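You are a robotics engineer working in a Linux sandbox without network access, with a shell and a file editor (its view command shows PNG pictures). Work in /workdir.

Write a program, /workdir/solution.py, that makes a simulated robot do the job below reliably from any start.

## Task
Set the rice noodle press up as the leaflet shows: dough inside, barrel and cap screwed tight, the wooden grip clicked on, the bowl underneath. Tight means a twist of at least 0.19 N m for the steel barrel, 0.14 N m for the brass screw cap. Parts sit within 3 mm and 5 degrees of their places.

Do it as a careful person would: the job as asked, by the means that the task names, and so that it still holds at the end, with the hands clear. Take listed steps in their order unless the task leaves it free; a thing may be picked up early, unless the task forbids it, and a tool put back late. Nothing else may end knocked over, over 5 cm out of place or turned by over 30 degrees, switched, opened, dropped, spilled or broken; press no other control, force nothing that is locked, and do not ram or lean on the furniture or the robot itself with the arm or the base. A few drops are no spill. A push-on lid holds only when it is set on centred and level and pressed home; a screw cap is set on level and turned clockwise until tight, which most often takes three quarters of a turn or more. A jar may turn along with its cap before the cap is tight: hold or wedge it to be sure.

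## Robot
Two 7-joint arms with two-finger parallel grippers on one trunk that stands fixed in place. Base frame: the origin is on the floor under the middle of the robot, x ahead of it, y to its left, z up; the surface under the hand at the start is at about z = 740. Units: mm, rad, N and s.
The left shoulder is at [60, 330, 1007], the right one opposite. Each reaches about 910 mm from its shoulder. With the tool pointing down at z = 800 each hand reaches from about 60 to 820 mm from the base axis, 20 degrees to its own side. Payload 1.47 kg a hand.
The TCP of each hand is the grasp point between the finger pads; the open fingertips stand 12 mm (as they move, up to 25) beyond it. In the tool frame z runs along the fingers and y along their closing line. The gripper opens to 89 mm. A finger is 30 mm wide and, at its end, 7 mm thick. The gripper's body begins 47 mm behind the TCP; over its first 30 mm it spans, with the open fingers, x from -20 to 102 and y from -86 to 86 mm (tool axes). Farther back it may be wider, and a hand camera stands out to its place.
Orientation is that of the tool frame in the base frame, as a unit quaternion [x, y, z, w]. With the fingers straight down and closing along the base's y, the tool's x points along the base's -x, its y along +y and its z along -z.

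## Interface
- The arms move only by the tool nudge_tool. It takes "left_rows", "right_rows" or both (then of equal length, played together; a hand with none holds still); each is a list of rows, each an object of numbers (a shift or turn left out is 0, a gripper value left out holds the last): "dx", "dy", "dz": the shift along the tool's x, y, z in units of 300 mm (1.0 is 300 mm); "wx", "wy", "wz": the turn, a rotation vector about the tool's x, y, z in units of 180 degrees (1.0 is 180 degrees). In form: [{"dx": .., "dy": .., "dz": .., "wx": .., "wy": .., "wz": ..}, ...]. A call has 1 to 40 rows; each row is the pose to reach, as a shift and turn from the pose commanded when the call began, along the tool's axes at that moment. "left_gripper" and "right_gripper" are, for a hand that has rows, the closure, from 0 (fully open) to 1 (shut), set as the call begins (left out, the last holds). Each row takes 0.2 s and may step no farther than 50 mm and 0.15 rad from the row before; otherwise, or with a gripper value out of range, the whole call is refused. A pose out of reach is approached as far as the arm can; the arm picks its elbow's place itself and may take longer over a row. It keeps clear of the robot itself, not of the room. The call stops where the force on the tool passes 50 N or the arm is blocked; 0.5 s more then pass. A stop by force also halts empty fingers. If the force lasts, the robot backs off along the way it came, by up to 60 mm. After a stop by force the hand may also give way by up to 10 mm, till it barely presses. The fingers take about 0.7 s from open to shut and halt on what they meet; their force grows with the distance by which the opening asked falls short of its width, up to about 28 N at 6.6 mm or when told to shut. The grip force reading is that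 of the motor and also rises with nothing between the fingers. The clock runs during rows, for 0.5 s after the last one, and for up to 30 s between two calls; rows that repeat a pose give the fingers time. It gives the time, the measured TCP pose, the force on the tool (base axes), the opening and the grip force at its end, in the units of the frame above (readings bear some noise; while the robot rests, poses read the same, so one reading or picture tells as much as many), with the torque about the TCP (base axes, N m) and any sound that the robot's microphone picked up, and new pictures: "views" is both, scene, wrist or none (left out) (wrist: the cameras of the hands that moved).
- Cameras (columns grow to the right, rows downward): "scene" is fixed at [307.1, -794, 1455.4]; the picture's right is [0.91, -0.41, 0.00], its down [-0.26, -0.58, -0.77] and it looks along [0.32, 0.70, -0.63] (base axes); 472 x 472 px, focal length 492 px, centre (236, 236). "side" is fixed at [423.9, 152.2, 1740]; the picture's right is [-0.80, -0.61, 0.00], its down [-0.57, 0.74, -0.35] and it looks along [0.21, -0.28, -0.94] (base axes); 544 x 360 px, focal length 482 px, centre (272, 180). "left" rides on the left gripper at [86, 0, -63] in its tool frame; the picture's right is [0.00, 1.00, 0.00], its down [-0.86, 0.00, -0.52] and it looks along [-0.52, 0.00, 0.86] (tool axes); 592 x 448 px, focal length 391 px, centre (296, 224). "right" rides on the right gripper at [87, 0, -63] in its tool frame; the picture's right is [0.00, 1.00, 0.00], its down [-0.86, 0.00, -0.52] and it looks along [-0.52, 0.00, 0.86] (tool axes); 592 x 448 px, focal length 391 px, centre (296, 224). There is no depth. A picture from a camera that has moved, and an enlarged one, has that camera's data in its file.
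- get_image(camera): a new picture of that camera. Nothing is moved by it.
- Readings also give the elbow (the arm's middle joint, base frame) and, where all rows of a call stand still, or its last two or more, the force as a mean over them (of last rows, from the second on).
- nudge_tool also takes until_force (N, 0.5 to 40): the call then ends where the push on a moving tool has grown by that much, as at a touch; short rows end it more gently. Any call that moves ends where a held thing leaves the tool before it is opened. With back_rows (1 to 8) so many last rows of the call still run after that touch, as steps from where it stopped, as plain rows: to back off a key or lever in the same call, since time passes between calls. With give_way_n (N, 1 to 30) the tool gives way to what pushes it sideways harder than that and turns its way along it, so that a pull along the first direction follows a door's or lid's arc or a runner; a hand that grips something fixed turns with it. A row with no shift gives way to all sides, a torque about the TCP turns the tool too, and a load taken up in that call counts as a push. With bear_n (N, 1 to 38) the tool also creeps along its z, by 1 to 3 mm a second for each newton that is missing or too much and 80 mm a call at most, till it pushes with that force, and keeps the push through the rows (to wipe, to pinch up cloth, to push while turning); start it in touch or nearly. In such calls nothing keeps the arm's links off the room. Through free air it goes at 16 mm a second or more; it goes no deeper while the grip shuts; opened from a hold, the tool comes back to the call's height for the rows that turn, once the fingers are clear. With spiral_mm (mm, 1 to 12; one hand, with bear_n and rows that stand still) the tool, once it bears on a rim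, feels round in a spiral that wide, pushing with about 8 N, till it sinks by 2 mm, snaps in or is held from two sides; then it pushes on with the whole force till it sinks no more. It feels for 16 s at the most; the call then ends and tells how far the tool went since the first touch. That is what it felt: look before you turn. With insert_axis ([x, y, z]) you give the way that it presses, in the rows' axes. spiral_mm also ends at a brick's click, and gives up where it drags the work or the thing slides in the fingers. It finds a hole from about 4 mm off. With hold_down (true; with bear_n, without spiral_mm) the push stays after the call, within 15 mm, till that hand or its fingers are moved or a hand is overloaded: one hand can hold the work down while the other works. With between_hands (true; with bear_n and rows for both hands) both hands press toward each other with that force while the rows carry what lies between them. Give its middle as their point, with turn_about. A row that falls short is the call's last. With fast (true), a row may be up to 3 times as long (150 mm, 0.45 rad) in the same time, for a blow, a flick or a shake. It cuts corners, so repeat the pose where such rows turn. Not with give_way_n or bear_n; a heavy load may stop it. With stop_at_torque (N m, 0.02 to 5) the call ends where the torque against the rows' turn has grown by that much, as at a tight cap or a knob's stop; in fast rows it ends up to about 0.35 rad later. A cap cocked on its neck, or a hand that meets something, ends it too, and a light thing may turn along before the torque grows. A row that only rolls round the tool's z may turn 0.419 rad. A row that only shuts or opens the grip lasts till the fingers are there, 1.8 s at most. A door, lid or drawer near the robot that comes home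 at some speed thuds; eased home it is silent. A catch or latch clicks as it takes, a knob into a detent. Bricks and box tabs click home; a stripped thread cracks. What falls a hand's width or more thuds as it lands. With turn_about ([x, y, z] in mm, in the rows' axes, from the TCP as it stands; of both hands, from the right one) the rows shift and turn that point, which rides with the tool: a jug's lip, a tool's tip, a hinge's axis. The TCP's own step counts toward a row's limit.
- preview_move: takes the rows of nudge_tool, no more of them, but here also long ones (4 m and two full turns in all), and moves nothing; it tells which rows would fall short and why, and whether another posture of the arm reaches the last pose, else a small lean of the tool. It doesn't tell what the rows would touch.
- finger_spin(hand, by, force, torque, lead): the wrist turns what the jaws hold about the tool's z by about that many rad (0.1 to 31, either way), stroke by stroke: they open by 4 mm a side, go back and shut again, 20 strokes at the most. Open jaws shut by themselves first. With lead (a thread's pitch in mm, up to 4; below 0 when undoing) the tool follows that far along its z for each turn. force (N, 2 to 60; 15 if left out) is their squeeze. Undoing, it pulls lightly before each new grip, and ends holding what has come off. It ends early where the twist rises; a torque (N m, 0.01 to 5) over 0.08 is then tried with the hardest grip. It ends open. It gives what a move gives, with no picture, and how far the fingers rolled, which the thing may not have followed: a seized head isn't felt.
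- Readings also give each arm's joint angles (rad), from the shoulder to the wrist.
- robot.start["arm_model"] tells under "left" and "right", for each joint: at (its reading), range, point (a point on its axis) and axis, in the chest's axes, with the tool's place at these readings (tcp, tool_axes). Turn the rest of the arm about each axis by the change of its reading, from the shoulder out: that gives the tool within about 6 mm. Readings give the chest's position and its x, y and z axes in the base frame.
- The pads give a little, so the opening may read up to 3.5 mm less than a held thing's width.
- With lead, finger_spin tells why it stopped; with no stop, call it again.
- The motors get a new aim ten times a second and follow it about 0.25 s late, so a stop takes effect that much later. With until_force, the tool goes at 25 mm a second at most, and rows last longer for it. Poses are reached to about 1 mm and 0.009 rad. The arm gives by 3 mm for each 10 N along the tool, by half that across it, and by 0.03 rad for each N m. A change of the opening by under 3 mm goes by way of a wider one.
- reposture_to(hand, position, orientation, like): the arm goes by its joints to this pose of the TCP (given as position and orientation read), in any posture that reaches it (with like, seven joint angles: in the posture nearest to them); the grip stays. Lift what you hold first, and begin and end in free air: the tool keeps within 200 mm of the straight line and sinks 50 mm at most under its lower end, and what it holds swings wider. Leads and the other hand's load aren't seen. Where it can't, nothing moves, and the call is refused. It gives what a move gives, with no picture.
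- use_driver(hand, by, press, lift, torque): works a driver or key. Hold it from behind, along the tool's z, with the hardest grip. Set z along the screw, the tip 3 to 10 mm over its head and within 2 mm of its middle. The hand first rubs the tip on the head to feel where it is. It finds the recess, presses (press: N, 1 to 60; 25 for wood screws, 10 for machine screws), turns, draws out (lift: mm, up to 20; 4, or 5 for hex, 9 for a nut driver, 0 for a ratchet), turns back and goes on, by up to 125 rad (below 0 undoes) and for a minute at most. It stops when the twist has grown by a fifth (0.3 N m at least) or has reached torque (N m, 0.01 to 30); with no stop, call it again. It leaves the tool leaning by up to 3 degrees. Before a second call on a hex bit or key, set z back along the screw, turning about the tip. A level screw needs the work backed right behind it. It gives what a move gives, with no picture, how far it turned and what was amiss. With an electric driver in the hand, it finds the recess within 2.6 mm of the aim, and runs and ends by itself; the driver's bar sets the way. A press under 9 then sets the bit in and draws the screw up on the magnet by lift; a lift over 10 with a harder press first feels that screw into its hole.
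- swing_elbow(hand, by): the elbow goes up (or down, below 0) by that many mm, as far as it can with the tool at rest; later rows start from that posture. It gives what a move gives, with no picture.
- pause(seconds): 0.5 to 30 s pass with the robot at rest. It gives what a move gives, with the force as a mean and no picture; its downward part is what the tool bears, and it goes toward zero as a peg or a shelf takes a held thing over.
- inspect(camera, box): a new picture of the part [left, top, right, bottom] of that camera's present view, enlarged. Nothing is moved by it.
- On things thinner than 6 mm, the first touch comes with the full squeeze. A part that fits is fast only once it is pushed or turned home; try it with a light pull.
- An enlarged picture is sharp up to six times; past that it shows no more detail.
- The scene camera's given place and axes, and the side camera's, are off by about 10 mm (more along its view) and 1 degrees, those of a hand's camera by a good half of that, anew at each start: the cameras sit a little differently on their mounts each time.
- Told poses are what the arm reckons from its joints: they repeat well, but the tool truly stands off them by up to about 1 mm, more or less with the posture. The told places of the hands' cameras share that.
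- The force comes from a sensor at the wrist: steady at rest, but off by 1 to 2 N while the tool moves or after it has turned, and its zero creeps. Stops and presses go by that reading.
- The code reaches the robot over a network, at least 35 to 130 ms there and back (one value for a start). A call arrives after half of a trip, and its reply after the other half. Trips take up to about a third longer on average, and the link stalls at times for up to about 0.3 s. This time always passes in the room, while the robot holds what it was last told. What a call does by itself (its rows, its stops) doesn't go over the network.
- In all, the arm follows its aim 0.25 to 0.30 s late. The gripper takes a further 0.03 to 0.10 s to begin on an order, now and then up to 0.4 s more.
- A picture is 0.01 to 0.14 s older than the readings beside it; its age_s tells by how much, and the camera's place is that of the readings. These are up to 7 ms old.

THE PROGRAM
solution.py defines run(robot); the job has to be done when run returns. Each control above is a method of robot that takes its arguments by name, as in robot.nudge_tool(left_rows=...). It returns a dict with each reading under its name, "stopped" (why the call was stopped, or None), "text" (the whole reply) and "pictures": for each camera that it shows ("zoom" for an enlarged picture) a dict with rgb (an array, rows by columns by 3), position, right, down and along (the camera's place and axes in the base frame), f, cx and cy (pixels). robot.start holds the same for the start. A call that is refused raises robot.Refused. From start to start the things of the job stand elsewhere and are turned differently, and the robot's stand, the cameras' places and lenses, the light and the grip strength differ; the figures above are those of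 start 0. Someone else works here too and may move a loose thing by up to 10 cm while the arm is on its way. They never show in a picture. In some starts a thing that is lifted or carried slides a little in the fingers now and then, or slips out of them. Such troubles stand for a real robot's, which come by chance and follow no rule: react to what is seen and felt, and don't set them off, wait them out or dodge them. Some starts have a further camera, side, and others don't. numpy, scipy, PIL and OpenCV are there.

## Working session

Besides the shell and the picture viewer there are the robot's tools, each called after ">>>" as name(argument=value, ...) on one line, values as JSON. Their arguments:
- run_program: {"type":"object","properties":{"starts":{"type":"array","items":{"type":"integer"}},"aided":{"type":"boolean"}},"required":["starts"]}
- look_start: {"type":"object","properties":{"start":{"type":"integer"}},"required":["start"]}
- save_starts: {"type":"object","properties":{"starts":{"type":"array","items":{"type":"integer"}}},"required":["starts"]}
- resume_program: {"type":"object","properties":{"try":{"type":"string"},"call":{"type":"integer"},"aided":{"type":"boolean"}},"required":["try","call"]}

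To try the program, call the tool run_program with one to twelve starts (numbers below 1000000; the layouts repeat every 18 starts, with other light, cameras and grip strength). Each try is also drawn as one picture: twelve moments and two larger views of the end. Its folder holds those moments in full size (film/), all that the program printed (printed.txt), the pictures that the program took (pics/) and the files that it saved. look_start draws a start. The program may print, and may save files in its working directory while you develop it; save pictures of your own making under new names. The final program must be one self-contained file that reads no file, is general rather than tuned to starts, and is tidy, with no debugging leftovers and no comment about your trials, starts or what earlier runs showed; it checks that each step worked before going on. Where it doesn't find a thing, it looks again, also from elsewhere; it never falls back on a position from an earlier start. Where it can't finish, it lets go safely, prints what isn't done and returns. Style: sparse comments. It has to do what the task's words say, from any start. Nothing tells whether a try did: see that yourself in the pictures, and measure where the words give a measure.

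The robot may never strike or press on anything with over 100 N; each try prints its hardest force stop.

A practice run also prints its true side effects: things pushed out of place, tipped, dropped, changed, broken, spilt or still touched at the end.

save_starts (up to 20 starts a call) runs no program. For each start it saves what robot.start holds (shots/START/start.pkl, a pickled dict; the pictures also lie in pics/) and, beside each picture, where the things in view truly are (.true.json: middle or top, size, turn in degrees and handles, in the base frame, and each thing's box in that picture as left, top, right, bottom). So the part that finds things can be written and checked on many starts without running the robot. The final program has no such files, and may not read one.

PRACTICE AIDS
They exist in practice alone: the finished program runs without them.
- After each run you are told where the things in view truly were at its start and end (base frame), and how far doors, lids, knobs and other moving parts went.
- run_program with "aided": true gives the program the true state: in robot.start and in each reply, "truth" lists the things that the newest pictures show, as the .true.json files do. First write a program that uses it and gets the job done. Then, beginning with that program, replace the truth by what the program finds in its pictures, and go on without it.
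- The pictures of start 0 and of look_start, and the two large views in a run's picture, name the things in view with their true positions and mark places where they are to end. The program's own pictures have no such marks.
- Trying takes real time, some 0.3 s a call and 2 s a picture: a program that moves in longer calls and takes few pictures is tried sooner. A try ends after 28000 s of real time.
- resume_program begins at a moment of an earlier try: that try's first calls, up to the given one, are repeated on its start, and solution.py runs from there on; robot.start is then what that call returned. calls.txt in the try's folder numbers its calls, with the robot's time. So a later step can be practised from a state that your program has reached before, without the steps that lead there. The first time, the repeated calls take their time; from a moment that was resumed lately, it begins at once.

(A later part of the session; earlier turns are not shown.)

```bash
cd /workdir; sed -n 1,290p dev/p6_job.py
```

```text
ORDER = ('disc', 'barrel', 'dough', 'plunger', 'cap', 'grip', 'bowl')
LAID_IN = ('disc', 'dough', 'plunger')
TABLE_AREA = (330, -660), (1000, 660)
SURE = 0.5
EASY_POSTURE = [-0.5, -0.8, 0.0, 2.3, 0.0, 1.3, 0.0]


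class Job:
    def __init__(self, robot):
        self.robot = robot
        self.arms = [Arm(robot, side) for side in ('left', 'right')]
        self.room = Room()
        self.things = self.room.things
        self.astray = set()
        self.placed = set()
        self.working = None

    # Moving

    def travel(self, arm, p, R, opening=None, again=True):
        if self.working not in (None, arm):
            self.park(self.working)
        self.working = arm
        route = self.room.route(arm, p, R, max(arm.opening, opening or 0))
        # The fingers move only when they are clear of everything.
        must_rise = opening is not None and abs(opening - arm.opening) > 3 and route[0][0][2] > arm.p[2] + 2
        stopped = must_rise and arm.through(route[:1]) or arm.through(route, width=opening, rest=1)
        if stopped not in (None, FELL_SHORT):
            raise Trouble(f'the {arm.side} arm was stopped on its way')
        if not arm.is_at(*arm.within_reach(p, R)):
            if not again:
                self.room.failed.append((arm, p, R))
                raise Trouble(f'the {arm.side} arm does not reach')
            self.park(arm)
            self.travel(arm, p, R, opening, again=False)

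    def park(self, arm):
        """Takes the hand out of the way, and lets the arm back into an easy posture."""
        p, R = np.array([340, 480.0 * arm.sign, 1060]), attitude(0.45 * arm.sign, 0.2)
        if arm.through(self.room.route(arm, p, R, arm.opening), rest=1) not in (None, FELL_SHORT):
            self.working = arm
            raise Trouble(f'the {arm.side} arm was stopped on its way back')
        if arm.twisted():
            with contextlib.suppress(self.robot.Refused):
                arm.note(self.robot.reposture_to(hand=arm.side, position=p.tolist(), like=EASY_POSTURE,
                                                 orientation=Rotation.from_matrix(R).as_quat().tolist()))
            arm.p, arm.R = arm.measured()
        if self.working is arm and not arm.hold:
            self.working = None

    def near_arm(self, point):
        return min(self.arms, key=lambda arm: norm(point - arm.shoulder) - 10 * (arm is self.working))

    def press_arm(self):
        return self.near_arm(np.r_[self.room.stand[:2], TABLE])

    def look_down(self, arm, point, distance, roll=0.0, lean=CAMERA_PITCH):
        """A picture of the point from about that lean and roll of the tool."""
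        blocks, options = self.room.blocks(), []
        for extra, more, farther in itertools.product(np.arange(-6, 10) / 10, (0, 0.5, -0.5, 1, -1), (0, 60, 120)):
            R = attitude(arm.azimuth(point), lean + extra, roll + more)
            p = arm.aim(point, distance + farther, R)
            cost = arm.effort(p, R) + 2 * abs(extra) + 3 * abs(more) + farther / 30
            if cost < math.inf and self.room.clearance(self.room.body(arm, p, R, OPEN, OPEN), blocks) > 20:
                options.append((cost, len(options), p, R))
        if not options:
            raise Trouble(f'the {arm.side} camera cannot get a view')
        self.travel(arm, *min(options)[2:], OPEN)
        return arm.look()

    def look_round(self, arm, point, count, radius=25):
        """Pictures of the point from different sides that the bridge leaves open."""
        blocks, around, options = self.room.blocks(), point + radius * heading(YAWS), []
        for yaw, lean, roll in itertools.product((-0.7, 0, 0.7), np.arange(-3, 12, 2) / 10.1, np.arange(-4, 5) / 2):
            R = attitude(arm.azimuth(point) + yaw, lean, roll)
            for distance in (270, 330, 390):
                p = arm.aim(point, distance, R)
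                effort, along = arm.effort(p, R), R @ CAMERA_AXES[:, 2]
                if effort < math.inf and self.room.clearance(self.room.body(arm, p, R, OPEN, OPEN), blocks) > 20:
                    seen = past_bridge(point - distance * along, around, self.room.stand).mean()
                    options.append((effort / 2 + distance / 50 + 4 * max(along[2] + 0.75, 0) - 10 * seen, yaw - roll, along, p, R))
                    break
        if not options:
            raise Trouble(f'the {arm.side} camera cannot get a view')
        chosen, views = [], []
        for _ in range(count):
            chosen.append(min(options, key=lambda o: o[0] + sum(8 * max(0.75 - angle(o[2], c[2]), 0) for c in chosen)))
        for *_, p, R in sorted(chosen, key=lambda c: c[1]):
            self.travel(arm, p, R, OPEN)
            views.append(arm.look())
        return views

    # Finding

    def sweep(self, spots):
        views, R = [], attitude(0, CAMERA_PITCH)
        for arm in self.arms:
            for x, y in spots:
                self.travel(arm, arm.aim(np.array([x, y * arm.sign, TABLE]), 480, R), R, OPEN)
                views.append(arm.look())
        return views

    def survey(self):
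        for arm in self.arms:
            self.park(arm)
        views = self.sweep([(660, 340), (660, 110)])
        for arm in self.arms:
            middles = [v.logs[100:260, 100:500].reshape(-1, 3) for v in views if v.arm is arm]
            arm.table_colour = np.median(np.concatenate(middles), 0)
        spots = lattice(np.arange(400, 900, 5), np.arange(-500, 500, 5))
        place, score = find_stand(views, spots)
        if score < 1.5:
            views += self.sweep([(520, 220), (740, 220)])
            place, score = find_stand(views, spots)
        if score < 1.3:
            raise Trouble('the stand is not in sight')
        self.room.stand, self.room.leaflet = place, find_leaflet(views)
        collar = np.r_[place[:2], COLLAR_TOP]
        for arm in self.arms[::-1]:
            close = [self.look_down(arm, collar, 220, roll, lean=0) for roll in (-1.7, -0.6, 0.6, 1.7)]
            arm.stand, support = fit_stand(close + [v for v in views if v.arm is arm], place, (24, 12, 6, 3, 1.5), True)
            if support < 40:
                raise Trouble(f'the {arm.side} camera could not measure the stand')
        self.room.stand, self.room.leaflet = self.press_arm().stand, find_leaflet(views)
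        for name in ('plate', 'bowl', 'cap', 'disc', 'grip', 'barrel', 'plunger', 'dough'):
            for thing in self.upright(views, name, *TABLE_AREA):
                self.things[name] = thing
            if name not in self.things or self.things[name].score < SURE or name == 'dough':
                self.astray.add(name)

    def upright(self, views, name, low, high):
        """The best match, if there is any, for the part standing on the table within those bounds."""
        spots = [s for s in sightings(views, name, low, high)
                 if name == 'bowl' or self.room.beside(s, [name, 'plate'])[0].min() > 4]
        return sorted((fit(views, Thing(name, s, UP), sliding(10), 4) for s in spots), key=lambda t: -t.score)[:1]

    def leads(self, name):
        """Places to look for a part: where it was last, then wherever a sweep of the table suggests."""
        if name in self.things:
            last = self.things[name].middle
            yield np.r_[last[:2], min(last[2], TABLE + 45)]
            if last[2] > BRIDGE_TOP + 45:
                yield last
        views = self.sweep([(540, 340), (740, 340), (740, 90), (540, 90)])
        yield from (t.middle for t in self.upright(views, name, *TABLE_AREA) if t.score > SURE)
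        yield from patches(views, name, *TABLE_AREA, functools.partial(self.room.outlines, name))[:4]

    def examine(self, name, spot):
        """The best match for the part in pictures of the spot from four sides; notes what else has moved."""
        views, bounds = self.look_round(self.near_arm(spot), spot, 4), (spot - 150, spot + 150)
        found = self.upright(views, name, *bounds)
        for other in self.things.values():
            showing = [v for v in views if other.name not in self.placed and other.shown_by(v)]
            if other.name == name:
                found.append(fit(views, other, sliding(10)))
            elif len(showing) > 2 and fit(showing, other, sliding(4), 3).score < 0.5 * other.score:
                self.astray.add(other.name)
        spots = patches(views, name, *bounds, functools.partial(self.room.outlines, name))
        found += [any_pose(views, name, s) for s in spots[:3]]
        return max(filter(self.room.bears, found), key=lambda t: t.merit, default=None)

    def search(self, name):
        """Finds a part afresh, however it lies; returns whether it did."""
        self.astray.discard(name)
        if self.fell_into_place(name):
            self.note_placed(name)
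            return True
        for spot in self.leads(name):
            with contextlib.suppress(Trouble):
                found = self.examine(name, spot)
                if found and found.merit > 12 and norm(found.middle - spot) > (100 if found.merit > 45 else 50):
                    found = self.examine(name, found.middle)
                if found and found.merit > 20 and found.score > (0.35 if found.merit > 32 else 0.75):
                    self.things[name] = self.room.lowered(found, 4)
                    return True
        self.things.pop(name, None)
        return False

    def verify(self, view, thing, reach, least):
        """The thing where the picture shows it, which has to be near where it is thought to be."""
        if not thing.shown_by(view):
            return thing
        seen = fit([view], thing, sliding(reach) if thing.standing else shifts(*view.pose()[1].T[:2] * reach))
        if seen.score < (least if thing.standing else least / 2) or norm(seen.foot - thing.foot) > 0.75 * reach:
            self.astray.add(thing.name)
            raise Trouble(f'the {thing.name} is not where it was')
        return seen

    # Handling

    def pick(self, plan):
        arm, hold, thing = plan.arm, plan.hold, plan.start
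        if arm.twisted():
            self.park(arm)
        p, R = hold.pose(thing, plan.start_yaw)
        self.room.failed.append((arm, p, R))
        out, up = self.room.way_out(thing, R), rise(p, R, thing.top + 30)
        side = out * (abs(out @ R[:, 1]) < 6)
        self.travel(arm, p + side + up, R, hold.opening)
        seen = self.verify(arm.look(thing.middle, thing.shape.radius + 50), thing, 10, SURE)
        p = p + seen.foot - thing.foot
        arm.line(p + side + up, R)
        try:
            for stop in (p + side, p) if side.any() else (p,):
                if arm.feel(stop + 4 * unit(up), R, force=6, step=5):
                    raise Trouble(f'something is in the way to the {thing.name}')
            arm.settle(p, R)
            if thing.name != 'bowl':
                seen = self.verify(arm.look(), seen, 6, 0.3)
            if abs(arm.grip(0) - hold.width) > 5:
                raise Trouble(f'the fingers missed the {thing.name}')
        except Trouble:
            self.astray.add(thing.name)
            arm.grip(hold.opening)
            back = unit(side) * ((p + side - arm.p) @ unit(side))
            arm.through([(arm.p + back, R), (p + side + up, R)], step=12)
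            raise
        self.room.failed.pop()
        arm.hold = hold.as_seen(seen, *arm.measured())
        arm.origin = p + out, R
        if out.any() and arm.feel(p + out + 2 * UP, R, force=10, step=5):
            arm.origin = arm.p, R
            raise Trouble(f'the {thing.name} is caught under the bridge')

    def let_go(self, arm):
        if arm.empty:
            raise Trouble(f'the {arm.hold.name} has left the fingers')
        thing = self.things[arm.hold.name] = arm.carried()
        arm.grip(arm.hold.opening)
        arm.hold = None
        return thing

    def set_down(self, arm, p, R):
        """Sets down what the hand holds, which rests when the tool is at that pose."""
        self.travel(arm, p + 20 * UP, R)
        arm.feel(p - 6 * UP, R, force=3)
        thing = self.let_go(arm)
        arm.line(arm.p + rise(arm.p, R, thing.top + 30), step=15)
        if thing.lean > 0.15:
            self.astray.add(thing.name)
        else:
            thing = self.room.lowered(replace(thing, axis=UP))
            self.things[thing.name] = self.verify(arm.look(), thing, 12, SURE)

    def move(self, plan):
        self.pick(plan)
        self.set_down(plan.arm, *plan.arm.hold.pose(plan.goal, plan.goal_yaw))

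    def drag(self, arm, shift):
        """Presses the shut fingers lightly on what is just below them, and slides it."""
        above = arm.p
        if arm.feel(above - 14 * UP):
            arm.line(arm.p - 1.5 * UP)
            arm.line(arm.p + shift, step=min(norm(shift) / 4, 6), rest=1)
        arm.line(above + shift, step=4)

    def shove(self, thing):
        """Slides a thing that no hand can grip into the open."""
        stroke = self.room.stroke(self.arms, thing)
        if not stroke:
            raise Trouble(f'no hand can get at the {thing.name}')
        arm, R = stroke.arm, stroke.R
        self.room.failed.append((arm, stroke.start, R))
        self.astray.add(thing.name)
        self.travel(arm, stroke.entry + 50 * UP, R, 0)
        if any(arm.feel(p, R, force=8, step=5) for p in (stroke.entry, stroke.start)):
            arm.line(stroke.entry + 3 * UP, R, step=10)
        elif stroke.drags:
            self.drag(arm, stroke.end - stroke.start)
            arm.line(stroke.exit, R, step=10)
        else:
            blocked = arm.feel(stroke.end, R, force=10, step=4)
            arm.through([(p, R) for p in ([stroke.start, stroke.entry] if blocked else [stroke.exit])], step=10)
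        self.things[thing.name] = replace(thing, foot=thing.foot + stroke.end - stroke.start)

    def onward(self, thing):
        """The plan that takes a standing part to the press, or the bowl to the lane before it; or None."""
        name = thing.name
        if name == 'bowl':
            lane = Thing(name, from_stand(self.room.stand, np.array([-130, 0, TABLE])), UP)
            return self.room.plan(self.arms, thing, [lane])
        if not thing.standing:
            return None
        goal = self.above_press(name, self.press_arm())
        return self.room.plan(self.arms, thing, [goal], FINE_TILTS, ORDER[:ORDER.index(name)], FITTINGS[name].entry)

    def staging(self, thing):
        """The plan that stands the part where it can be taken onward, or else lays it down to that end."""
        name, plan = thing.name, functools.partial(self.room.plan, self.arms)
        goals = (resting(name, spot, UP) for spot in self.room.free_spots(thing, self.arms))
```

```bash
cd /workdir; sed -n 290,560p dev/p6_job.py; cat dev/debug.py dev/inject.py dev/sum.py dev/mkres.py dev/rv.py
```

```text
        goals = (resting(name, spot, UP) for spot in self.room.free_spots(thing, self.arms))
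        goals = list(itertools.islice(filter(self.onward, goals), 5))
        direct = plan(thing, goals)
        if direct or name == 'bowl':
            return direct
        lean = FITTINGS[name].lying
        halfway = [plan(resting(name, goal.foot, heading(a) * math.sin(lean) + UP * math.cos(lean)), [goal])
                   for goal in goals[:2] for a in np.arange(8) * math.pi / 4]
        return plan(thing, [later.start for later in sorted(filter(None, halfway), key=lambda later: later.cost)])

    def ready(self, name):
        """The onward plan of a part, after whatever moves it takes to make one possible."""
        for _ in range(8):
            self.restore()
            if name not in self.things and not self.search(name):
                raise Trouble(f'the {name} is not in sight')
            if name in self.placed:
                return None
            thing = self.things[name]
            plan = self.onward(thing)
            if plan:
                return plan
            others = [self.things[n] for n in ORDER if n in self.things and n not in self.placed]
            others.sort(key=lambda t: norm(t.middle - thing.middle))
            plan = next(filter(None, (self.staging(t) for t in others if norm(t.middle - thing.middle) < 130)), None)
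            if plan:
                self.move(plan)
            else:
                self.shove(thing)
        raise Trouble(f'no hand can get at the {name}')

    def free_hand(self):
        """Puts back what a hand still holds, or notes that it has fallen."""
        arm = self.working
        if arm and arm.hold:
            arm.grip(0)
            if arm.empty:
                self.things[arm.hold.name] = self.room.lowered(arm.carried())
                self.astray.add(arm.hold.name)
                arm.hold = None
                arm.line(arm.p + 40 * UP, step=15)
            else:
                self.set_down(arm, *arm.origin)

    def restore(self):
        """Gets the hands free and the parts' places known again after a mishap."""
        self.free_hand()
        for name in (ORDER + ('plate',)) * 2:
            if name in self.astray:
                self.search(name)

    # The press

    def above_press(self, name, arm):
        return Thing(name, np.r_[arm.stand[:2], FITTINGS[name].entry + 16], UP)

    def note_placed(self, name):
        self.things[name] = Thing(name, np.r_[self.room.stand[:2], FITTINGS[name].seat], UP)
        self.placed.add(name)
        self.astray.discard(name)

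    def fell_into_place(self, name):
        due = name in LAID_IN and self.placed == set(ORDER[:ORDER.index(name)])
        far = name in self.things and norm(self.things[name].middle[:2] - self.room.stand[:2]) > 60
        return due and not far and self.seated(name)

    def regauge(self, arm):
        """Sees whether the part has slid down in the fingers; returns the height of its underside."""
        thing = arm.carried()
        if abs(arm.opening - arm.hold.width) > 5:
            raise Trouble(f'the {thing.name} has slipped')
        seen = fit([arm.look()], thing, shifts(10 * UP), stiffness=0.04)
        if seen.score > 0.3 and seen.foot[2] < thing.foot[2] - 2:
            arm.hold = arm.hold.as_seen(seen, *arm.measured())
        return arm.carried().foot[2]

    def insert(self, arm, yaw):
        name = arm.hold.name
        fitting, goal = FITTINGS[name], self.above_press(name, arm)
        self.travel(arm, *arm.hold.pose(goal, yaw))
        for _ in range(3):
            self.regauge(arm)
            p, R = arm.hold.pose(goal, yaw)
            arm.settle(p, R)
            arm.sounds.clear()
            lowest_tip = (p + fingertip(fitting.width) * R[:, 2])[2] - 12 * abs(R[2, 0])
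            drop = min(goal.foot[2] - fitting.seat + 3, lowest_tip - fitting.rim - 1)
            home = max(fitting.seat, goal.foot[2] - drop) + 2.5
            arm.feel(p - drop * UP, R)
            if arm.carried().foot[2] > home and name != 'grip':
                # A chamfer has shown the hand the way.
                arm.feel(np.r_[arm.measured()[0][:2], p[2] - drop], R, force=6)
            if arm.carried().foot[2] > home and self.regauge(arm) > home:
                arm.play([(arm.p, arm.R)] * 2, bear_n=9, spiral_mm=4, insert_axis=(-UP @ arm.R).tolist())
            if name == 'grip' and self.click(arm) or self.regauge(arm) < home:
                self.let_go(arm)
                self.note_placed(name)
                return
            arm.line(p, R, step=8)
        raise Trouble(f'the {name} does not go on')

    def click(self, arm):
        """Presses the grip home; returns whether its catch was heard."""
        for force in (8, 16, 24):
            arm.feel(arm.p - force * 0.4 * UP, force=force, step=1)
            if any(word in sound for sound in arm.sounds for word in ('snap', 'click')):
                return True
        return False

    def screw(self, name):
        """Turns a part tight; takes it off its thread again if it does not run down as it should."""
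        arm, fitting = self.press_arm(), FITTINGS[name]
        thing = Thing(name, np.r_[arm.stand[:2], fitting.seat], UP)
        hold = next(holds(name, [0.0]))
        p, R = hold.pose(thing, arm.split(arm.R, 0)[3])
        if norm(arm.p - p) > 30:
            p, R = hold.pose(thing, arm.azimuth(thing.foot))
            self.travel(arm, p + rise(p, R, max(fitting.entry, thing.top) + 20), R, hold.opening)
            if arm.feel(p + 3 * UP, R, force=6, step=5):
                raise Trouble(f'something is in the way to the {name}')
        arm.settle(p, R)
        reply = arm.spin(by=18, torque=fitting.twist, lead=PITCH)
        tight = 'torque asked for' in str(reply['stopped']) and abs(reply['fingers rolled']) > 9
        if not tight:
            arm.spin(by=-20, lead=-PITCH)
        arm.grip(hold.opening)
        self.things[name] = replace(thing, foot=thing.foot - THREAD * tight * UP)
        return tight

    def seated(self, name):
        """Whether the part is seen, or felt, at its place in the press."""
        arm = self.press_arm()
        thing = Thing(name, np.r_[arm.stand[:2], FITTINGS[name].seat], UP)
        if name == 'dough':
            view = self.look_down(arm, thing.at(42), 110)
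            floor = view.project(thing.foot + 10 * heading(YAWS))
            return view.sample(view.skins, floor)[:, BRASS].mean() < 0.3
        if name == 'plunger':
            p = thing.at(thing.shape.height + fingertip(0))
            self.travel(arm, p + 45 * UP, attitude(arm.azimuth(p)), 0)
            return arm.feel(p - 8 * UP) and abs(arm.measured()[0][2] - p[2]) < 4
        views = [self.look_down(arm, thing.at(thing.shape.height), 170, roll, 0.3) for roll in (0.8, -0.8)]
        seen = fit(views, thing, shifts(8 * UP))
        return abs(seen.foot[2] - thing.foot[2]) < 3 and seen.score > 0.4

    def centre_dough(self):
        """The dough drops the last of its way and may land off the middle; the fingertips slide it back."""
        arm = self.press_arm()
        dough = Thing('dough', np.r_[arm.stand[:2], FITTINGS['dough'].seat], UP)
        for _ in range(4):
            offset = dough_offset(self.look_down(arm, dough.at(42), 110), dough.at(42))
            if norm(offset) < 1.3:
                break
            p, R = dough.at(dough.shape.height + fingertip(0)) + 0.4 * offset, attitude(arm.azimuth(dough.foot))
            self.travel(arm, p + 55 * UP, R, 0)
            arm.settle(p + 45 * UP, R)
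            if not arm.feel(p + 6 * UP, R, step=4):
                self.drag(arm, -0.85 * offset)
            arm.line(p + 55 * UP, R, step=12)

    def fit_part(self, name):
        if name not in self.placed:
            plan = self.ready(name)
            if plan:
                self.pick(plan)
                self.insert(plan.arm, plan.goal_yaw)
        if FITTINGS[name].twist and not self.screw(name) or name in LAID_IN and not self.seated(name):
            self.placed.remove(name)
            self.astray.add(name)
            raise Trouble(f'the {name} is not seated')
        if name == 'dough':
            self.centre_dough()

    def in_lane(self, bowl):
        """Whether a straight push can take the bowl under the outlet."""
        x, y = self.room.from_press(bowl.foot)
        return bowl.standing and abs(y) < 12 and -170 < x < -3 * abs(y)

    def place_bowl(self, name):
        self.restore()
        if name not in self.things or not self.in_lane(self.things[name]):
            self.move(self.ready(name))
        self.slide_bowl()
        arm = self.press_arm()
        views = self.look_round(arm, np.r_[arm.stand[:2], TABLE + 45], 2, SHAPES[name].radius)
        bowl = self.things[name] = fit(views, self.things[name], sliding(6))
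        if bowl.score < 0.3:
            self.astray.add(name)
        if bowl.score < 0.3 or norm(bowl.foot[:2] - arm.stand[:2]) > 2:
            raise Trouble('the bowl is not under the outlet')

    def slide_bowl(self):
        """Pushes the bowl under the bridge between two fingertips, in ever shorter strokes."""
        arm = self.press_arm()
        target, R = np.r_[arm.stand[:2], TABLE], attitude(arm.stand[2], 0.8)
        ahead = heading(arm.stand[2])

        def pushing(centre):
            return centre - 39 * ahead + 32 * UP - fingertip(56) * R[:, 2] - 15 * R[:, 0]

        bowl = self.things['bowl']
        back = pushing(bowl.foot - max(30, 110 + (bowl.foot - target) @ ahead) * ahead)
        self.travel(arm, back + 60 * UP, R, 56)
        self.verify(arm.look(), bowl, 10, 0.3)
        self.astray.add('bowl')
        if arm.feel(back, force=6, step=5):
            raise Trouble('something is in the way to the bowl')
        lag = 0 * ahead
        try:
            for short in (60, 12, 3, 0, 0):
                aim = target - short * ahead
                if (aim - bowl.foot) @ ahead < 0 < short:
                    continue
                if arm.feel(pushing(aim + lag - 4 * ahead), force=12, step=5):
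                    raise Trouble('the bowl does not slide')
                arm.settle(pushing(aim + lag), R)
                arm.line(pushing(aim - 30 * ahead), step=10)
                seen = fit([arm.look()], replace(bowl, foot=aim), sliding(10))
                bowl = self.things['bowl'] = seen if seen.score > 0.4 else replace(bowl, foot=aim)
                if norm(bowl.foot - target) < 1.2:
                    break
                if short < 60:
                    lag = lag + np.clip(aim - bowl.foot, -3, 3)
        finally:
            arm.line(back, step=15)
        self.astray.discard('bowl')

    def persist(self, step, *arguments):
        """Runs a step till it works, or till the same thing has gone wrong too often."""
        mishaps = collections.Counter()
        while True:
            try:
                return step(*arguments)
            except (Trouble, self.robot.Refused) as trouble:
                mishaps[str(trouble)] += 1
                if mishaps[str(trouble)] > 3 or sum(mishaps.values()) > 10:
                    raise Trouble(trouble) from trouble

    def withdraw(self):
        """Leaves both hands empty and clear of the work."""
        with contextlib.suppress(Trouble):
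            self.persist(self.free_hand)
        arm = self.working
        if arm and arm.hold:
            arm.feel(arm.p - UP * (arm.carried().bottom - TABLE + 5), force=3, step=5)
            arm.grip(arm.hold.opening)
            arm.hold = None
        if arm:
            self.park(arm)


def run(robot):
    job = Job(robot)
    left = list(ORDER)
    try:
        job.persist(job.survey)
        for name in ORDER[2:-1]:
            # What the growing press would put out of reach is fetched beforehand.
            with contextlib.suppress(Trouble):
                job.persist(job.ready, name)
        for name in ORDER:
            job.persist(job.place_bowl if name == 'bowl' else job.fit_part, name)
            left.remove(name)
    except Trouble as trouble:
        print(f'Not done: {", ".join(left)} ({trouble}).')
    with contextlib.suppress(Trouble):
        job.persist(job.withdraw)


# ---- development only ----
import pickle, time as _time, traceback as _tb
_LOG=open('log.txt','w'); _REC=dict(views=[],fits=[],calls=[]); _ST=dict(n=0,t=0,truth={},depth=0)
np.set_printoptions(suppress=True,linewidth=170,precision=2)
def _log(*a): print('%4d %6.1f'%(_ST['n'],_ST['t']),'  '*_ST['depth'],*a,file=_LOG,flush=True)
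def _short(n): return {'bowl':'bowl','dough':'dough'}.get(n.split()[-1],n.split()[-1])
class _Robot:
    def __init__(s,r): s.r=r;s.start=r.start;s.Refused=r.Refused;s.seen(r.start)
    def seen(s,rep):
        for t in rep.get('truth') or []:
            k=_short(t['name']);_ST['truth'][k]=dict(t,n=_ST['n'])
    def __getattr__(s,name):
        f=getattr(s.r,name)
        def call(**k):
            try: rep=f(**k)
            except s.Refused as e: _log('REFUSED',name,e);raise
            _ST['n']+=1;_ST['t']=rep.get('t',_ST['t']);s.seen(rep)
            _REC['calls'].append((_ST['n'],name,{a:b for a,b in k.items() if 'rows' not in a},rep.get('text','')))
            if name=='finger_spin': _log('spin',[l for l in rep['text'].split('\n') if any(w in l for w in('stop','rolled','strokes','heard'))])
            elif name=='reposture_to': _log('reposture',rep[k['hand']+'_joint angles'],rep.get('stopped'))
            elif 'spiral_mm' in k: _log('spiral',[l for l in rep['text'].split('\n') if not l.startswith(('left_','right_','chest','t:','truth')) and 'allow' not in l])
            elif name=='nudge_tool' and (rep.get('stopped') or rep.get('heard')):
                h='left' if 'left_rows' in k else 'right'
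                _log('stop:',(rep.get('stopped') or '').replace('the force on the tool changed by as much as was asked','touch').split(';')[0].replace('stopped in ',''),rep.get('heard') or '',rep[h+'_position'],rep[h+'_ft_force'],rep[h+'_opening'])
            return rep
        return call
_vinit=View.__init__
def _vi(s,pic,arm):
    _vinit(s,pic,arm);s.id=len(_REC['views'])
    _REC['views'].append(dict(n=_ST['n'],side=arm.side,pic={k:v for k,v in pic.items() if k!='rgb'},tool=s.tool,opening=s.opening,q=arm.read('joint angles'),
        truth={k:t for k,t in _ST['truth'].items() if t['n']==_ST['n']},obj=arm))
View.__init__=_vi
_fit=fit
def fit(views,thing,twists,*a,**k):
    out=_fit(views,thing,twists,*a,**k);who=_tb.extract_stack(limit=3);who=who[-2].name if who[-2].name[0]!='<' else who[-3].name
    if who=='any_pose': return out
    t=_REC['views'][views[-1].id]['truth'].get(thing.name)
    _REC['fits'].append(dict(who=who,views=[v.id for v in views],name=thing.name,start=(thing.foot,thing.axis),twists=np.array(twists),a=a,k=k,out=(out.foot,out.axis,out.score),truth=t,n=_ST['n']))
    if who not in('upright','examine'):
        _log('fit',who,thing.name,'s=%.2f m=%.0f'%(out.score,out.merit),'foot',out.foot.round(1),'d',(out.foot-thing.foot).round(1),'da %.3f lean %.1f'%(angle(out.axis,thing.axis),out.lean*57.3),
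             ('| err %s prior %s tilt %s'%((out.middle-t['centre']).round(1),(thing.middle-t['centre']).round(1),t['tilt'])) if t else '')
    return out
def _fmt(x):
    if isinstance(x,Arm): return x.side[0].upper()
    if isinstance(x,Plan): return 'plan(%s %s yaw %.1f cost %.1f -> %s)'%(_fmt(x.arm),_fmt(x.hold),x.start_yaw,x.cost,_fmt(x.goal))
    if isinstance(x,Hold): return 'hold(%s %.2f o%.0f)'%(x.name,math.atan2(x.R[2,0],-x.R[2,2]),x.opening)
    if isinstance(x,Thing): return '%s%s^%.0f s%.2f m%.0f'%(x.name,x.foot.round(1),x.lean*57.3,x.score,x.merit)
    if isinstance(x,(list,tuple)): return '['+','.join(_fmt(y) for y in x[:4])+']'
    if isinstance(x,np.ndarray): return str(x.round(1)) if x.ndim==1 else 'R'
    if isinstance(x,float): return '%.2f'%x
    if isinstance(x,(View,dict)): return '.'
    return str(x)
def _wrap(name):
    f=getattr(Job,name)
    def g(s,*a,**k):
        _log('>',name,*map(_fmt,a));_ST['depth']+=1
        try: r=f(s,*a,**k)
        except Exception as e: _ST['depth']-=1;_log('!',name,e);raise
        _ST['depth']-=1
        if r is not None and name!='ready':
            t=_ST['truth'].get(a[0]) if name=='examine' else None
            _log('<',name,_fmt(r),('| err %s tilt %s age %d'%((r.middle-t['centre']).round(1),t['tilt'],_ST['n']-t['n'])) if t else '')
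        if name=='survey':
            _log(*[_fmt(t) for t in s.things.values()])
            for x in s.arms: _log(x.side,x.stand,x.mount)
        return r
    setattr(Job,name,g)
for _n in [n for n in vars(Job) if n[0]!='_' and callable(getattr(Job,n)) and n not in('travel','near_arm','press_arm','above_press','look_down','persist','sweep','regauge','upright','leads','verify','restore','free_hand','park','note_placed','fell_into_place','let_go','move','onward','in_lane','look_round')]: _wrap(_n)
_JOB=[];_ji=Job.__init__
def _jinit(s,r): _ji(s,r);_JOB.append(s)
Job.__init__=_jinit
_run=run
def run(robot):
    try: _run(_Robot(robot))
    except Exception: _log(_tb.format_exc());print(_tb.format_exc()[-400:])
    for r in _REC['views']:
        a=r.pop('obj');r.update(mount=a.mount,table=a.table_colour,stand=a.stand)
    pickle.dump(_REC,open('rec.pkl','wb'));print('t',round(_ST['t']),'calls',_ST['n'])

# drops on purpose, to practise the recovery
_through=Arm.through;_DROPPED=collections.Counter();_RNG=[]
def _thr(s,corners,*a,**k):
    if not _RNG: _RNG.append(np.random.default_rng(int(abs(s.robot.start['left_position'][0])*100)+int(s.robot.start['pictures']['left']['f']*100)+INJECT_SEED))
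    rng=_RNG[0]
    if s.hold and len(corners)>3 and not _DROPPED[s.hold.name] and rng.random()<INJECT.get(s.hold.name,0):
        _DROPPED[s.hold.name]+=1;n=int(rng.integers(1,len(corners)-1))
        _through(s,corners[:n],*a,**k);_log('INJECT',s.hold.name,n,len(corners),s.carried().foot)
        _through(s,corners[n:n+2],width=s.hold.width+10);s.grip(0)
        return 'injected'
    return _through(s,corners,*a,**k)
Arm.through=_thr
import sys,glob,re
# usage: sum.py run  -> the unusual lines of each log
for d in sorted(glob.glob('/workdir/runs/%s_*'%sys.argv[1]),key=lambda p:int(p.split('start')[1])):
    print('==',d.split('/')[-1],open(d+'/printed.txt').read().strip()[-300:])
    for l in open(d+'/log.txt'):
        if re.search(r'  ! |REFUSED|spiral|INJECT|< staging|< examine|False|heard|thud|pop|Traceback|Error|left the tool',l): print(re.sub(r'\s+',' ',l)[:int(sys.argv[2]) if len(sys.argv)>2 else 150])
# usage: mkres.py run_dir  -> dev/x_res.py with a helper that rebuilds the Job of that run
import sys,pickle,numpy as np
r=pickle.load(open('/workdir/runs/%s/rec.pkl'%sys.argv[1],'rb'));c={}
for v in r['views']: c[v['side']]=[np.array(v[k]).tolist() for k in('mount','table','stand')]
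open('/workdir/dev/x_res.py','w').write('''
def resumed(robot,placed):
    job=Job(robot)
    for a in job.arms: a.mount,a.table_colour,a.stand=map(np.array,%r[a.side])
    job.room.stand=job.arms[0].stand;job.room.stand=job.press_arm().stand
    job.working=min(job.arms,key=lambda a:norm(a.p[:2]-job.room.stand[:2]))
    for n in placed: job.note_placed(n)
    return job
'''%c)
"""offline access to a run's record"""
exec(open('/workdir/dev/offline.py').read().replace('__file__',"'/workdir/dev/offline.py'"))
from PIL import Image
class Run:
        s.path=path;s.rec=pickle.load(open(path+'/rec.pkl','rb'));s.cache={};s.fits=s.rec['fits']
        s.files=sorted(f for f in glob.glob(path+'/pics/*.png') if not os.path.basename(f).startswith('000') and not f.endswith(('scene.png','side.png')))
    def view(s,i):
        if i not in s.cache:
            r=s.rec['views'][i];a=FakeArm(r['side']);a.pose=r['tool'];a.opening=r['opening'];a.mount=r['mount'];a.table_colour=r['table'];a.stand=r['stand']
            s.cache[i]=View(dict(r['pic'],rgb=np.array(Image.open(s.files[i]).convert('RGB'))),a);s.cache[i].truth=r['truth']
        return s.cache[i]
    def start(s,f): return Thing(f['name'],*f['start'])
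    def out(s,f): return Thing(f['name'],*f['out'])
def overlay(v,things,crop=None,size=400,text=''):
    t=things[0];c=v.project(t.middle);half=crop or v.scale(t.middle)*(max(t.shape.radius,t.shape.height/2.4)+16)
    k=size/2/half;M=np.array([[k,0,size/2-k*c[0]],[0,k,size/2-k*c[1]]])
    im=cv2.warpAffine((255*(v.rgb/255)**.7).astype(np.uint8),M,(size,size),flags=cv2.INTER_CUBIC)
    for t,col in zip(things,((0,255,0),(255,0,255),(0,200,255))):
        P=t.shape.contour((v.eye-t.foot)@t.frame)[0]@t.frame.T+t.foot;P=P[v.sees(P)]
        for u in (v.project(P)-c)*k+size/2: cv2.circle(im,(int(u[0]*16),int(u[1]*16)),16,col,-1,cv2.LINE_AA,4)
    cv2.putText(im,text,(3,14),0,.45,(255,255,0),1,cv2.LINE_AA);return im
def sheet(ims,cols=4,name='view/a.png'):
    ims=list(ims)
    while len(ims)%cols: ims.append(ims[0]*0)
    cv2.imwrite(name,np.vstack([np.hstack(ims[i:i+cols]) for i in range(0,len(ims),cols)])[...,::-1])
```

View /workdir/view/a.png

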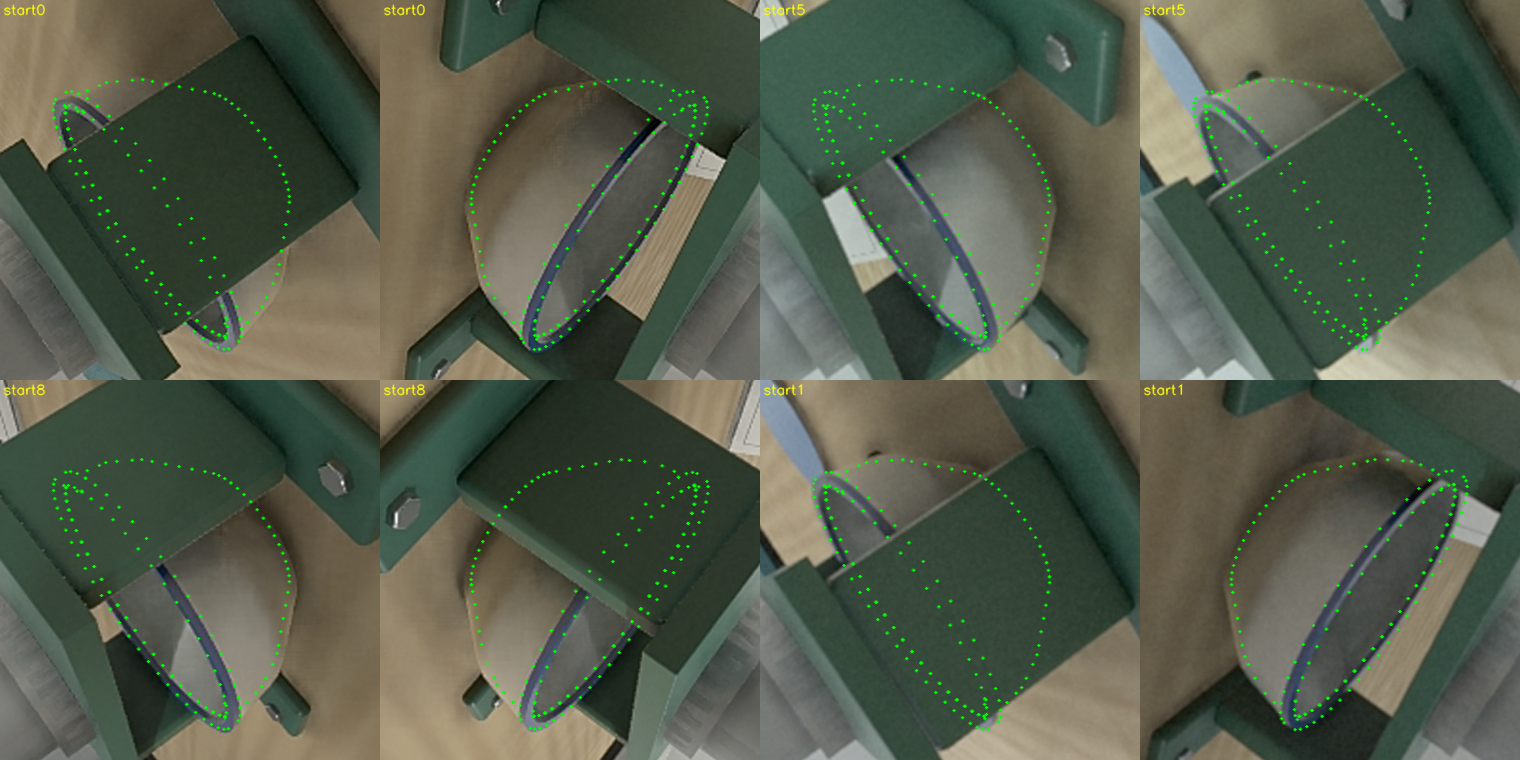

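```bash
cd /workdir; cat /tmp/t15.py; cat dev/offline.py; ls runs | tail -20; sed -n 1,75p runs/026_start8/log.txt | cut -c1-190
```

```text
exec(open('/workdir/dev/rv.py').read())
ims=[]
for path in ['runs/026_start0','runs/026_start5','runs/026_start8','runs/026_start1']:
    r=Run(path);f=[f for f in r.fits if f['who']=='place_bowl'][0]
    for i in f['views']:
        v=r.view(i);t=r.start(f);ims.append(overlay(v,[t],size=380,text=path[9:]));o=fit([v],t,sliding(6))
        print(path,i,'vis %.2f'%v.sees(t.outline(v)).mean(),'s %.2f'%o.score,(o.foot-t.foot)[:2],(v.eye-t.middle).round())
sheet(ims,4)
import pickle,glob,sys,os,time
_here=os.path.dirname(os.path.abspath(__file__))
for _f in sorted(glob.glob(_here+'/p[0-9]_*.py')): exec(compile(open(_f).read(),_f,'exec'))
np.set_printoptions(suppress=True,linewidth=170,precision=3)
class FakeArm:
    def __init__(s,side): s.side=side;s.mount=np.zeros(6);s.table_colour=None;s.stand=None
    def measured(s): return s.pose
def load(path):
    D=pickle.load(open(path,'rb'));arms={h:FakeArm(h) for h in('left','right')};V=[]
    for s in D['shots']:
        a=arms[s['side']];a.pose=s['pose'];a.opening=s['opening'];v=View(s['pic'],a);v.tag=s['tag'];v.rec=s;V.append(v)
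    for a in arms.values():
        sv=[v.logs[100:260,100:500].reshape(-1,3) for v in V if v.arm is a and v.tag=='survey']
        if sv: a.table_colour=np.median(np.concatenate(sv),0)
    return D,arms,V
def surveys(): return sorted(glob.glob('runs/01[23]_start*/shots.pkl'),key=lambda p:int(p.split('start')[1].split('/')[0]))
021_start5
021_start8
022_start0
022_start1
023_start10
023_start12
023_start14
023_start15
023_start2
023_start4
023_start5
023_start8
024_start10
025_start10
026_start0
026_start1
026_start10
026_start2
026_start5
026_start8
   0    0.0  > survey
  31   74.2  plate[729.4 510.  740. ]^0 s1.00 m16 bowl[570.9 -86.3 740. ]^0 s0.94 m102 cap[596.8  95.4 740. ]^0 s0.97 m75 disc[748.  331.4 740. ]^0 s1.00 m50 grip[768.1 178.5 740. ]^0 s0.98 
  31   74.2  left [649.58 300.27  -0.  ] [ 0.4  -3.16  6.64 -0.    0.01 -0.01]
  31   74.2  right [648.67 299.61   0.  ] [ 5.54 -3.   -6.58 -0.   -0.   -0.  ]
  31   74.2  > ready dough
  31   74.2    > search dough
  31   74.2      > examine dough [447.5 480.4 762.5]
  39   91.0      < examine dough[449.  479.6 740.9]^0 s0.69 m47 | err [ 0.  -0.4  1.4] tilt 0 age 0
  39   91.0    < search True 
  39   91.0  > ready plunger
  39   91.0  > ready cap
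  39   91.0  > ready grip
  39   91.0  > fit_part disc
  39   91.0    > ready disc
  39   91.0    > pick plan(L hold(disc 0.08 o57) yaw 0.0 cost 0.0 -> disc[649.6 300.3 849. ]^0 s0.00 m0)
  42  108.5      fit verify disc s=0.96 m=80 foot [749.6 331.1 740. ] d [ 1.6 -0.3  0. ] da 0.000 lean 0.0 | err [ 0.6 -0.9  0. ] prior [-1.  -0.6  0. ] tilt 0
  48  114.2      fit verify disc s=0.86 m=69 foot [749.8 331.1 740. ] d [0.2 0.  0. ] da 0.000 lean 0.0 | err [ 0.8 -0.9  0. ] prior [ 0.6 -0.9  0. ] tilt 0
  49  115.9    > insert L 0.00
  50  118.2      stop: row 9 (left hand): the held thing left the tool  [693.6, 314.4, 882.0] [-0.2, -2.1, 2.9] 0.0
  50  118.2    ! insert the left arm was stopped on its way
  50  118.2  ! fit_part the left arm was stopped on its way
  50  118.2  > fit_part disc
  50  118.2    > ready disc
  52  120.6      > search disc
  52  120.6        > seated disc
  56  128.2          fit seated disc s=0.00 m=13 foot [649.6 300.3 820. ] d [ 0.  0. -5.] da 0.000 lean 0.0 | err [-99.4 -32.7  80. ] prior [-99.4 -32.7  85. ] tilt 0
  56  128.2        < seated False 
  56  128.2        > examine disc [696.6 316.1 748.1]
  64  144.9        < examine disc[748.5 332.8 740.7]^0 s0.86 m79 | err [-0.5 -0.2  0.7] tilt 0 age 0
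  64  144.9      < search True 
  64  144.9    > pick plan(L hold(disc 0.08 o57) yaw 0.0 cost 0.0 -> disc[649.6 300.3 849. ]^0 s0.00 m0)
  67  163.8      fit verify disc s=0.97 m=82 foot [749.1 333.1 740. ] d [0.6 0.3 0. ] da 0.000 lean 0.0 | err [0.1 0.1 0. ] prior [-0.5 -0.2  0. ] tilt 0
  73  169.4      fit verify disc s=0.91 m=70 foot [749.2 333.1 740. ] d [0.1 0.  0. ] da 0.000 lean 0.0 | err [0.2 0.1 0. ] prior [0.1 0.1 0. ] tilt 0
  74  171.0    > insert L 0.00
  76  173.8      fit regauge disc s=0.73 m=48 foot [649.7 299.9 848.9] d [0. 0. 0.] da 0.000 lean 0.0 | err [ 0.7 -0.1 -0.1] prior [ 0.7 -0.1 -0.1] tilt 0
  79  177.4      fit regauge disc s=0.72 m=50 foot [649.6 300.6 830.4] d [0.  0.  0.3] da 0.000 lean 0.0 | err [ 0.6 -0.4  0.4] prior [ 0.6 -0.4  0.1] tilt 0
  80  178.4    > seated disc
  85  186.9      fit seated disc s=0.82 m=70 foot [649.6 300.3 825. ] d [0. 0. 0.] da 0.000 lean 0.0 | err [-0.4 -0.7  0. ] prior [-0.4 -0.7  0. ] tilt 0
  85  186.9    < seated True 
  85  186.9  > fit_part barrel
  85  186.9    > ready barrel
  85  186.9    > pick plan(L hold(barrel 0.00 o65) yaw 0.0 cost 0.0 -> barrel[649.6 300.3 857. ]^0 s0.00 m0)
  88  194.5      fit verify barrel s=0.87 m=83 foot [585.5 310.6 740. ] d [ 0.5 -0.6  0. ] da 0.000 lean 0.0 | err [ 0.5 -0.4  0.5] prior [0.1 0.2 0.5] tilt 0
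  95  202.7    > insert L 0.00
  97  205.3      fit regauge barrel s=0.66 m=73 foot [649.7 299.9 856.6] d [0. 0. 0.] da 0.000 lean 0.2 | err [-0.3 -0.2  0.1] prior [-0.3 -0.2  0.1] tilt 0
 101  212.1      stop: row 14 (left hand): touch  [649.7, 300.1, 916.6] [0.6, 0.1, -2.3] 50.0
 102  212.1      fit regauge barrel s=0.65 m=72 foot [649.3 300.4 831. ] d [ 0.   0.  -0.6] da 0.000 lean 0.2 | err [-0.7  0.3 -0.5] prior [-0.7  0.3  0.1] tilt 0
 103  213.3    > screw barrel
 105  273.1      spin ['fingers rolled: 12.531', 'strokes: 7', 'stopped: the twist at the wrist rose to the torque asked for']
 106  274.0    < screw True 
 106  274.0  > fit_part dough
 106  274.0    > ready dough
 106  274.0    > pick plan(L hold(dough 0.00 o51) yaw 0.3 cost 0.0 -> dough[649.6 300.3 937. ]^0 s0.00 m0)
 109  281.6      fit verify dough s=0.59 m=34 foot [449.  479.9 740. ] d [0.  0.3 0. ] da 0.000 lean 0.0 | err [ 0.  -0.1  0.5] prior [ 0.  -0.4  0.5] tilt 0
 115  287.6      fit verify dough s=0.59 m=41 foot [449.  480.1 740. ] d [0.  0.2 0. ] da 0.000 lean 0.0 | err [0.  0.1 0.5] prior [ 0.  -0.1  0.5] tilt 0
 116  288.6    > insert L 0.00
 118  292.5      fit regauge dough s=0.66 m=43 foot [649.8 299.8 936.7] d [ 0.   0.  -0.2] da 0.000 lean 0.3 | err [-0.3 -0.3  0.2] prior [-0.3 -0.3  0.4] tilt 0
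 123  300.4      fit regauge dough s=0.43 m=26 foot [649.6 300.2 893.6] d [ 0.   0.  -0.3] da 0.000 lean 0.3 | err [0.5 0.1 0.1] prior [0.5 0.1 0.4] tilt 0
 124  301.6    > seated dough
 127  305.2    < seated True 
 127  305.2    > centre_dough
 133  313.9      > drag L [-1.3  1.3 -0. ]
 134  315.5        stop: row 5 (left hand): touch  [650.6, 299.4, 910.5] [0.0, 0.2, 0.5] 0.0
 140  323.6  > fit_part plunger
 140  323.6    > ready plunger
 140  323.6    > pick plan(L hold(plunger 0.40 o27) yaw -0.3 cost 1.4 -> plunger[649.6 300.3 937. ]^0 s0.00 m0)
 144  333.9      fit verify plunger s=0.76 m=64 foot [807.1  57.7 740. ] d [ 1.1 -0.3  0. ] da 0.000 lean 0.0 | err [ 0.1 -0.3  0.5] prior [-1.   0.   0.5] tilt 0
 149  339.6      fit verify plunger s=0.78 m=58 foot [807.5  57.3 740. ] d [ 0.4 -0.4  0. ] da 0.000 lean 0.0 | err [ 0.5 -0.7  0.5] prior [ 0.1 -0.3  0.5] tilt 0
 150  340.7    > insert L 0.00
 151  342.8      stop: row 8 (left hand): the held thing left the tool  [746.1, 141.1, 907.0] [-0.5, 1.3, 2.4] 0.0
 151  342.8    ! insert the left arm was stopped on its way
 151  342.8  ! fit_part the left arm was stopped on its way
 151  342.8  > fit_part plunger
 151  342.8    > ready plunger
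 153  345.1      > search plunger
```

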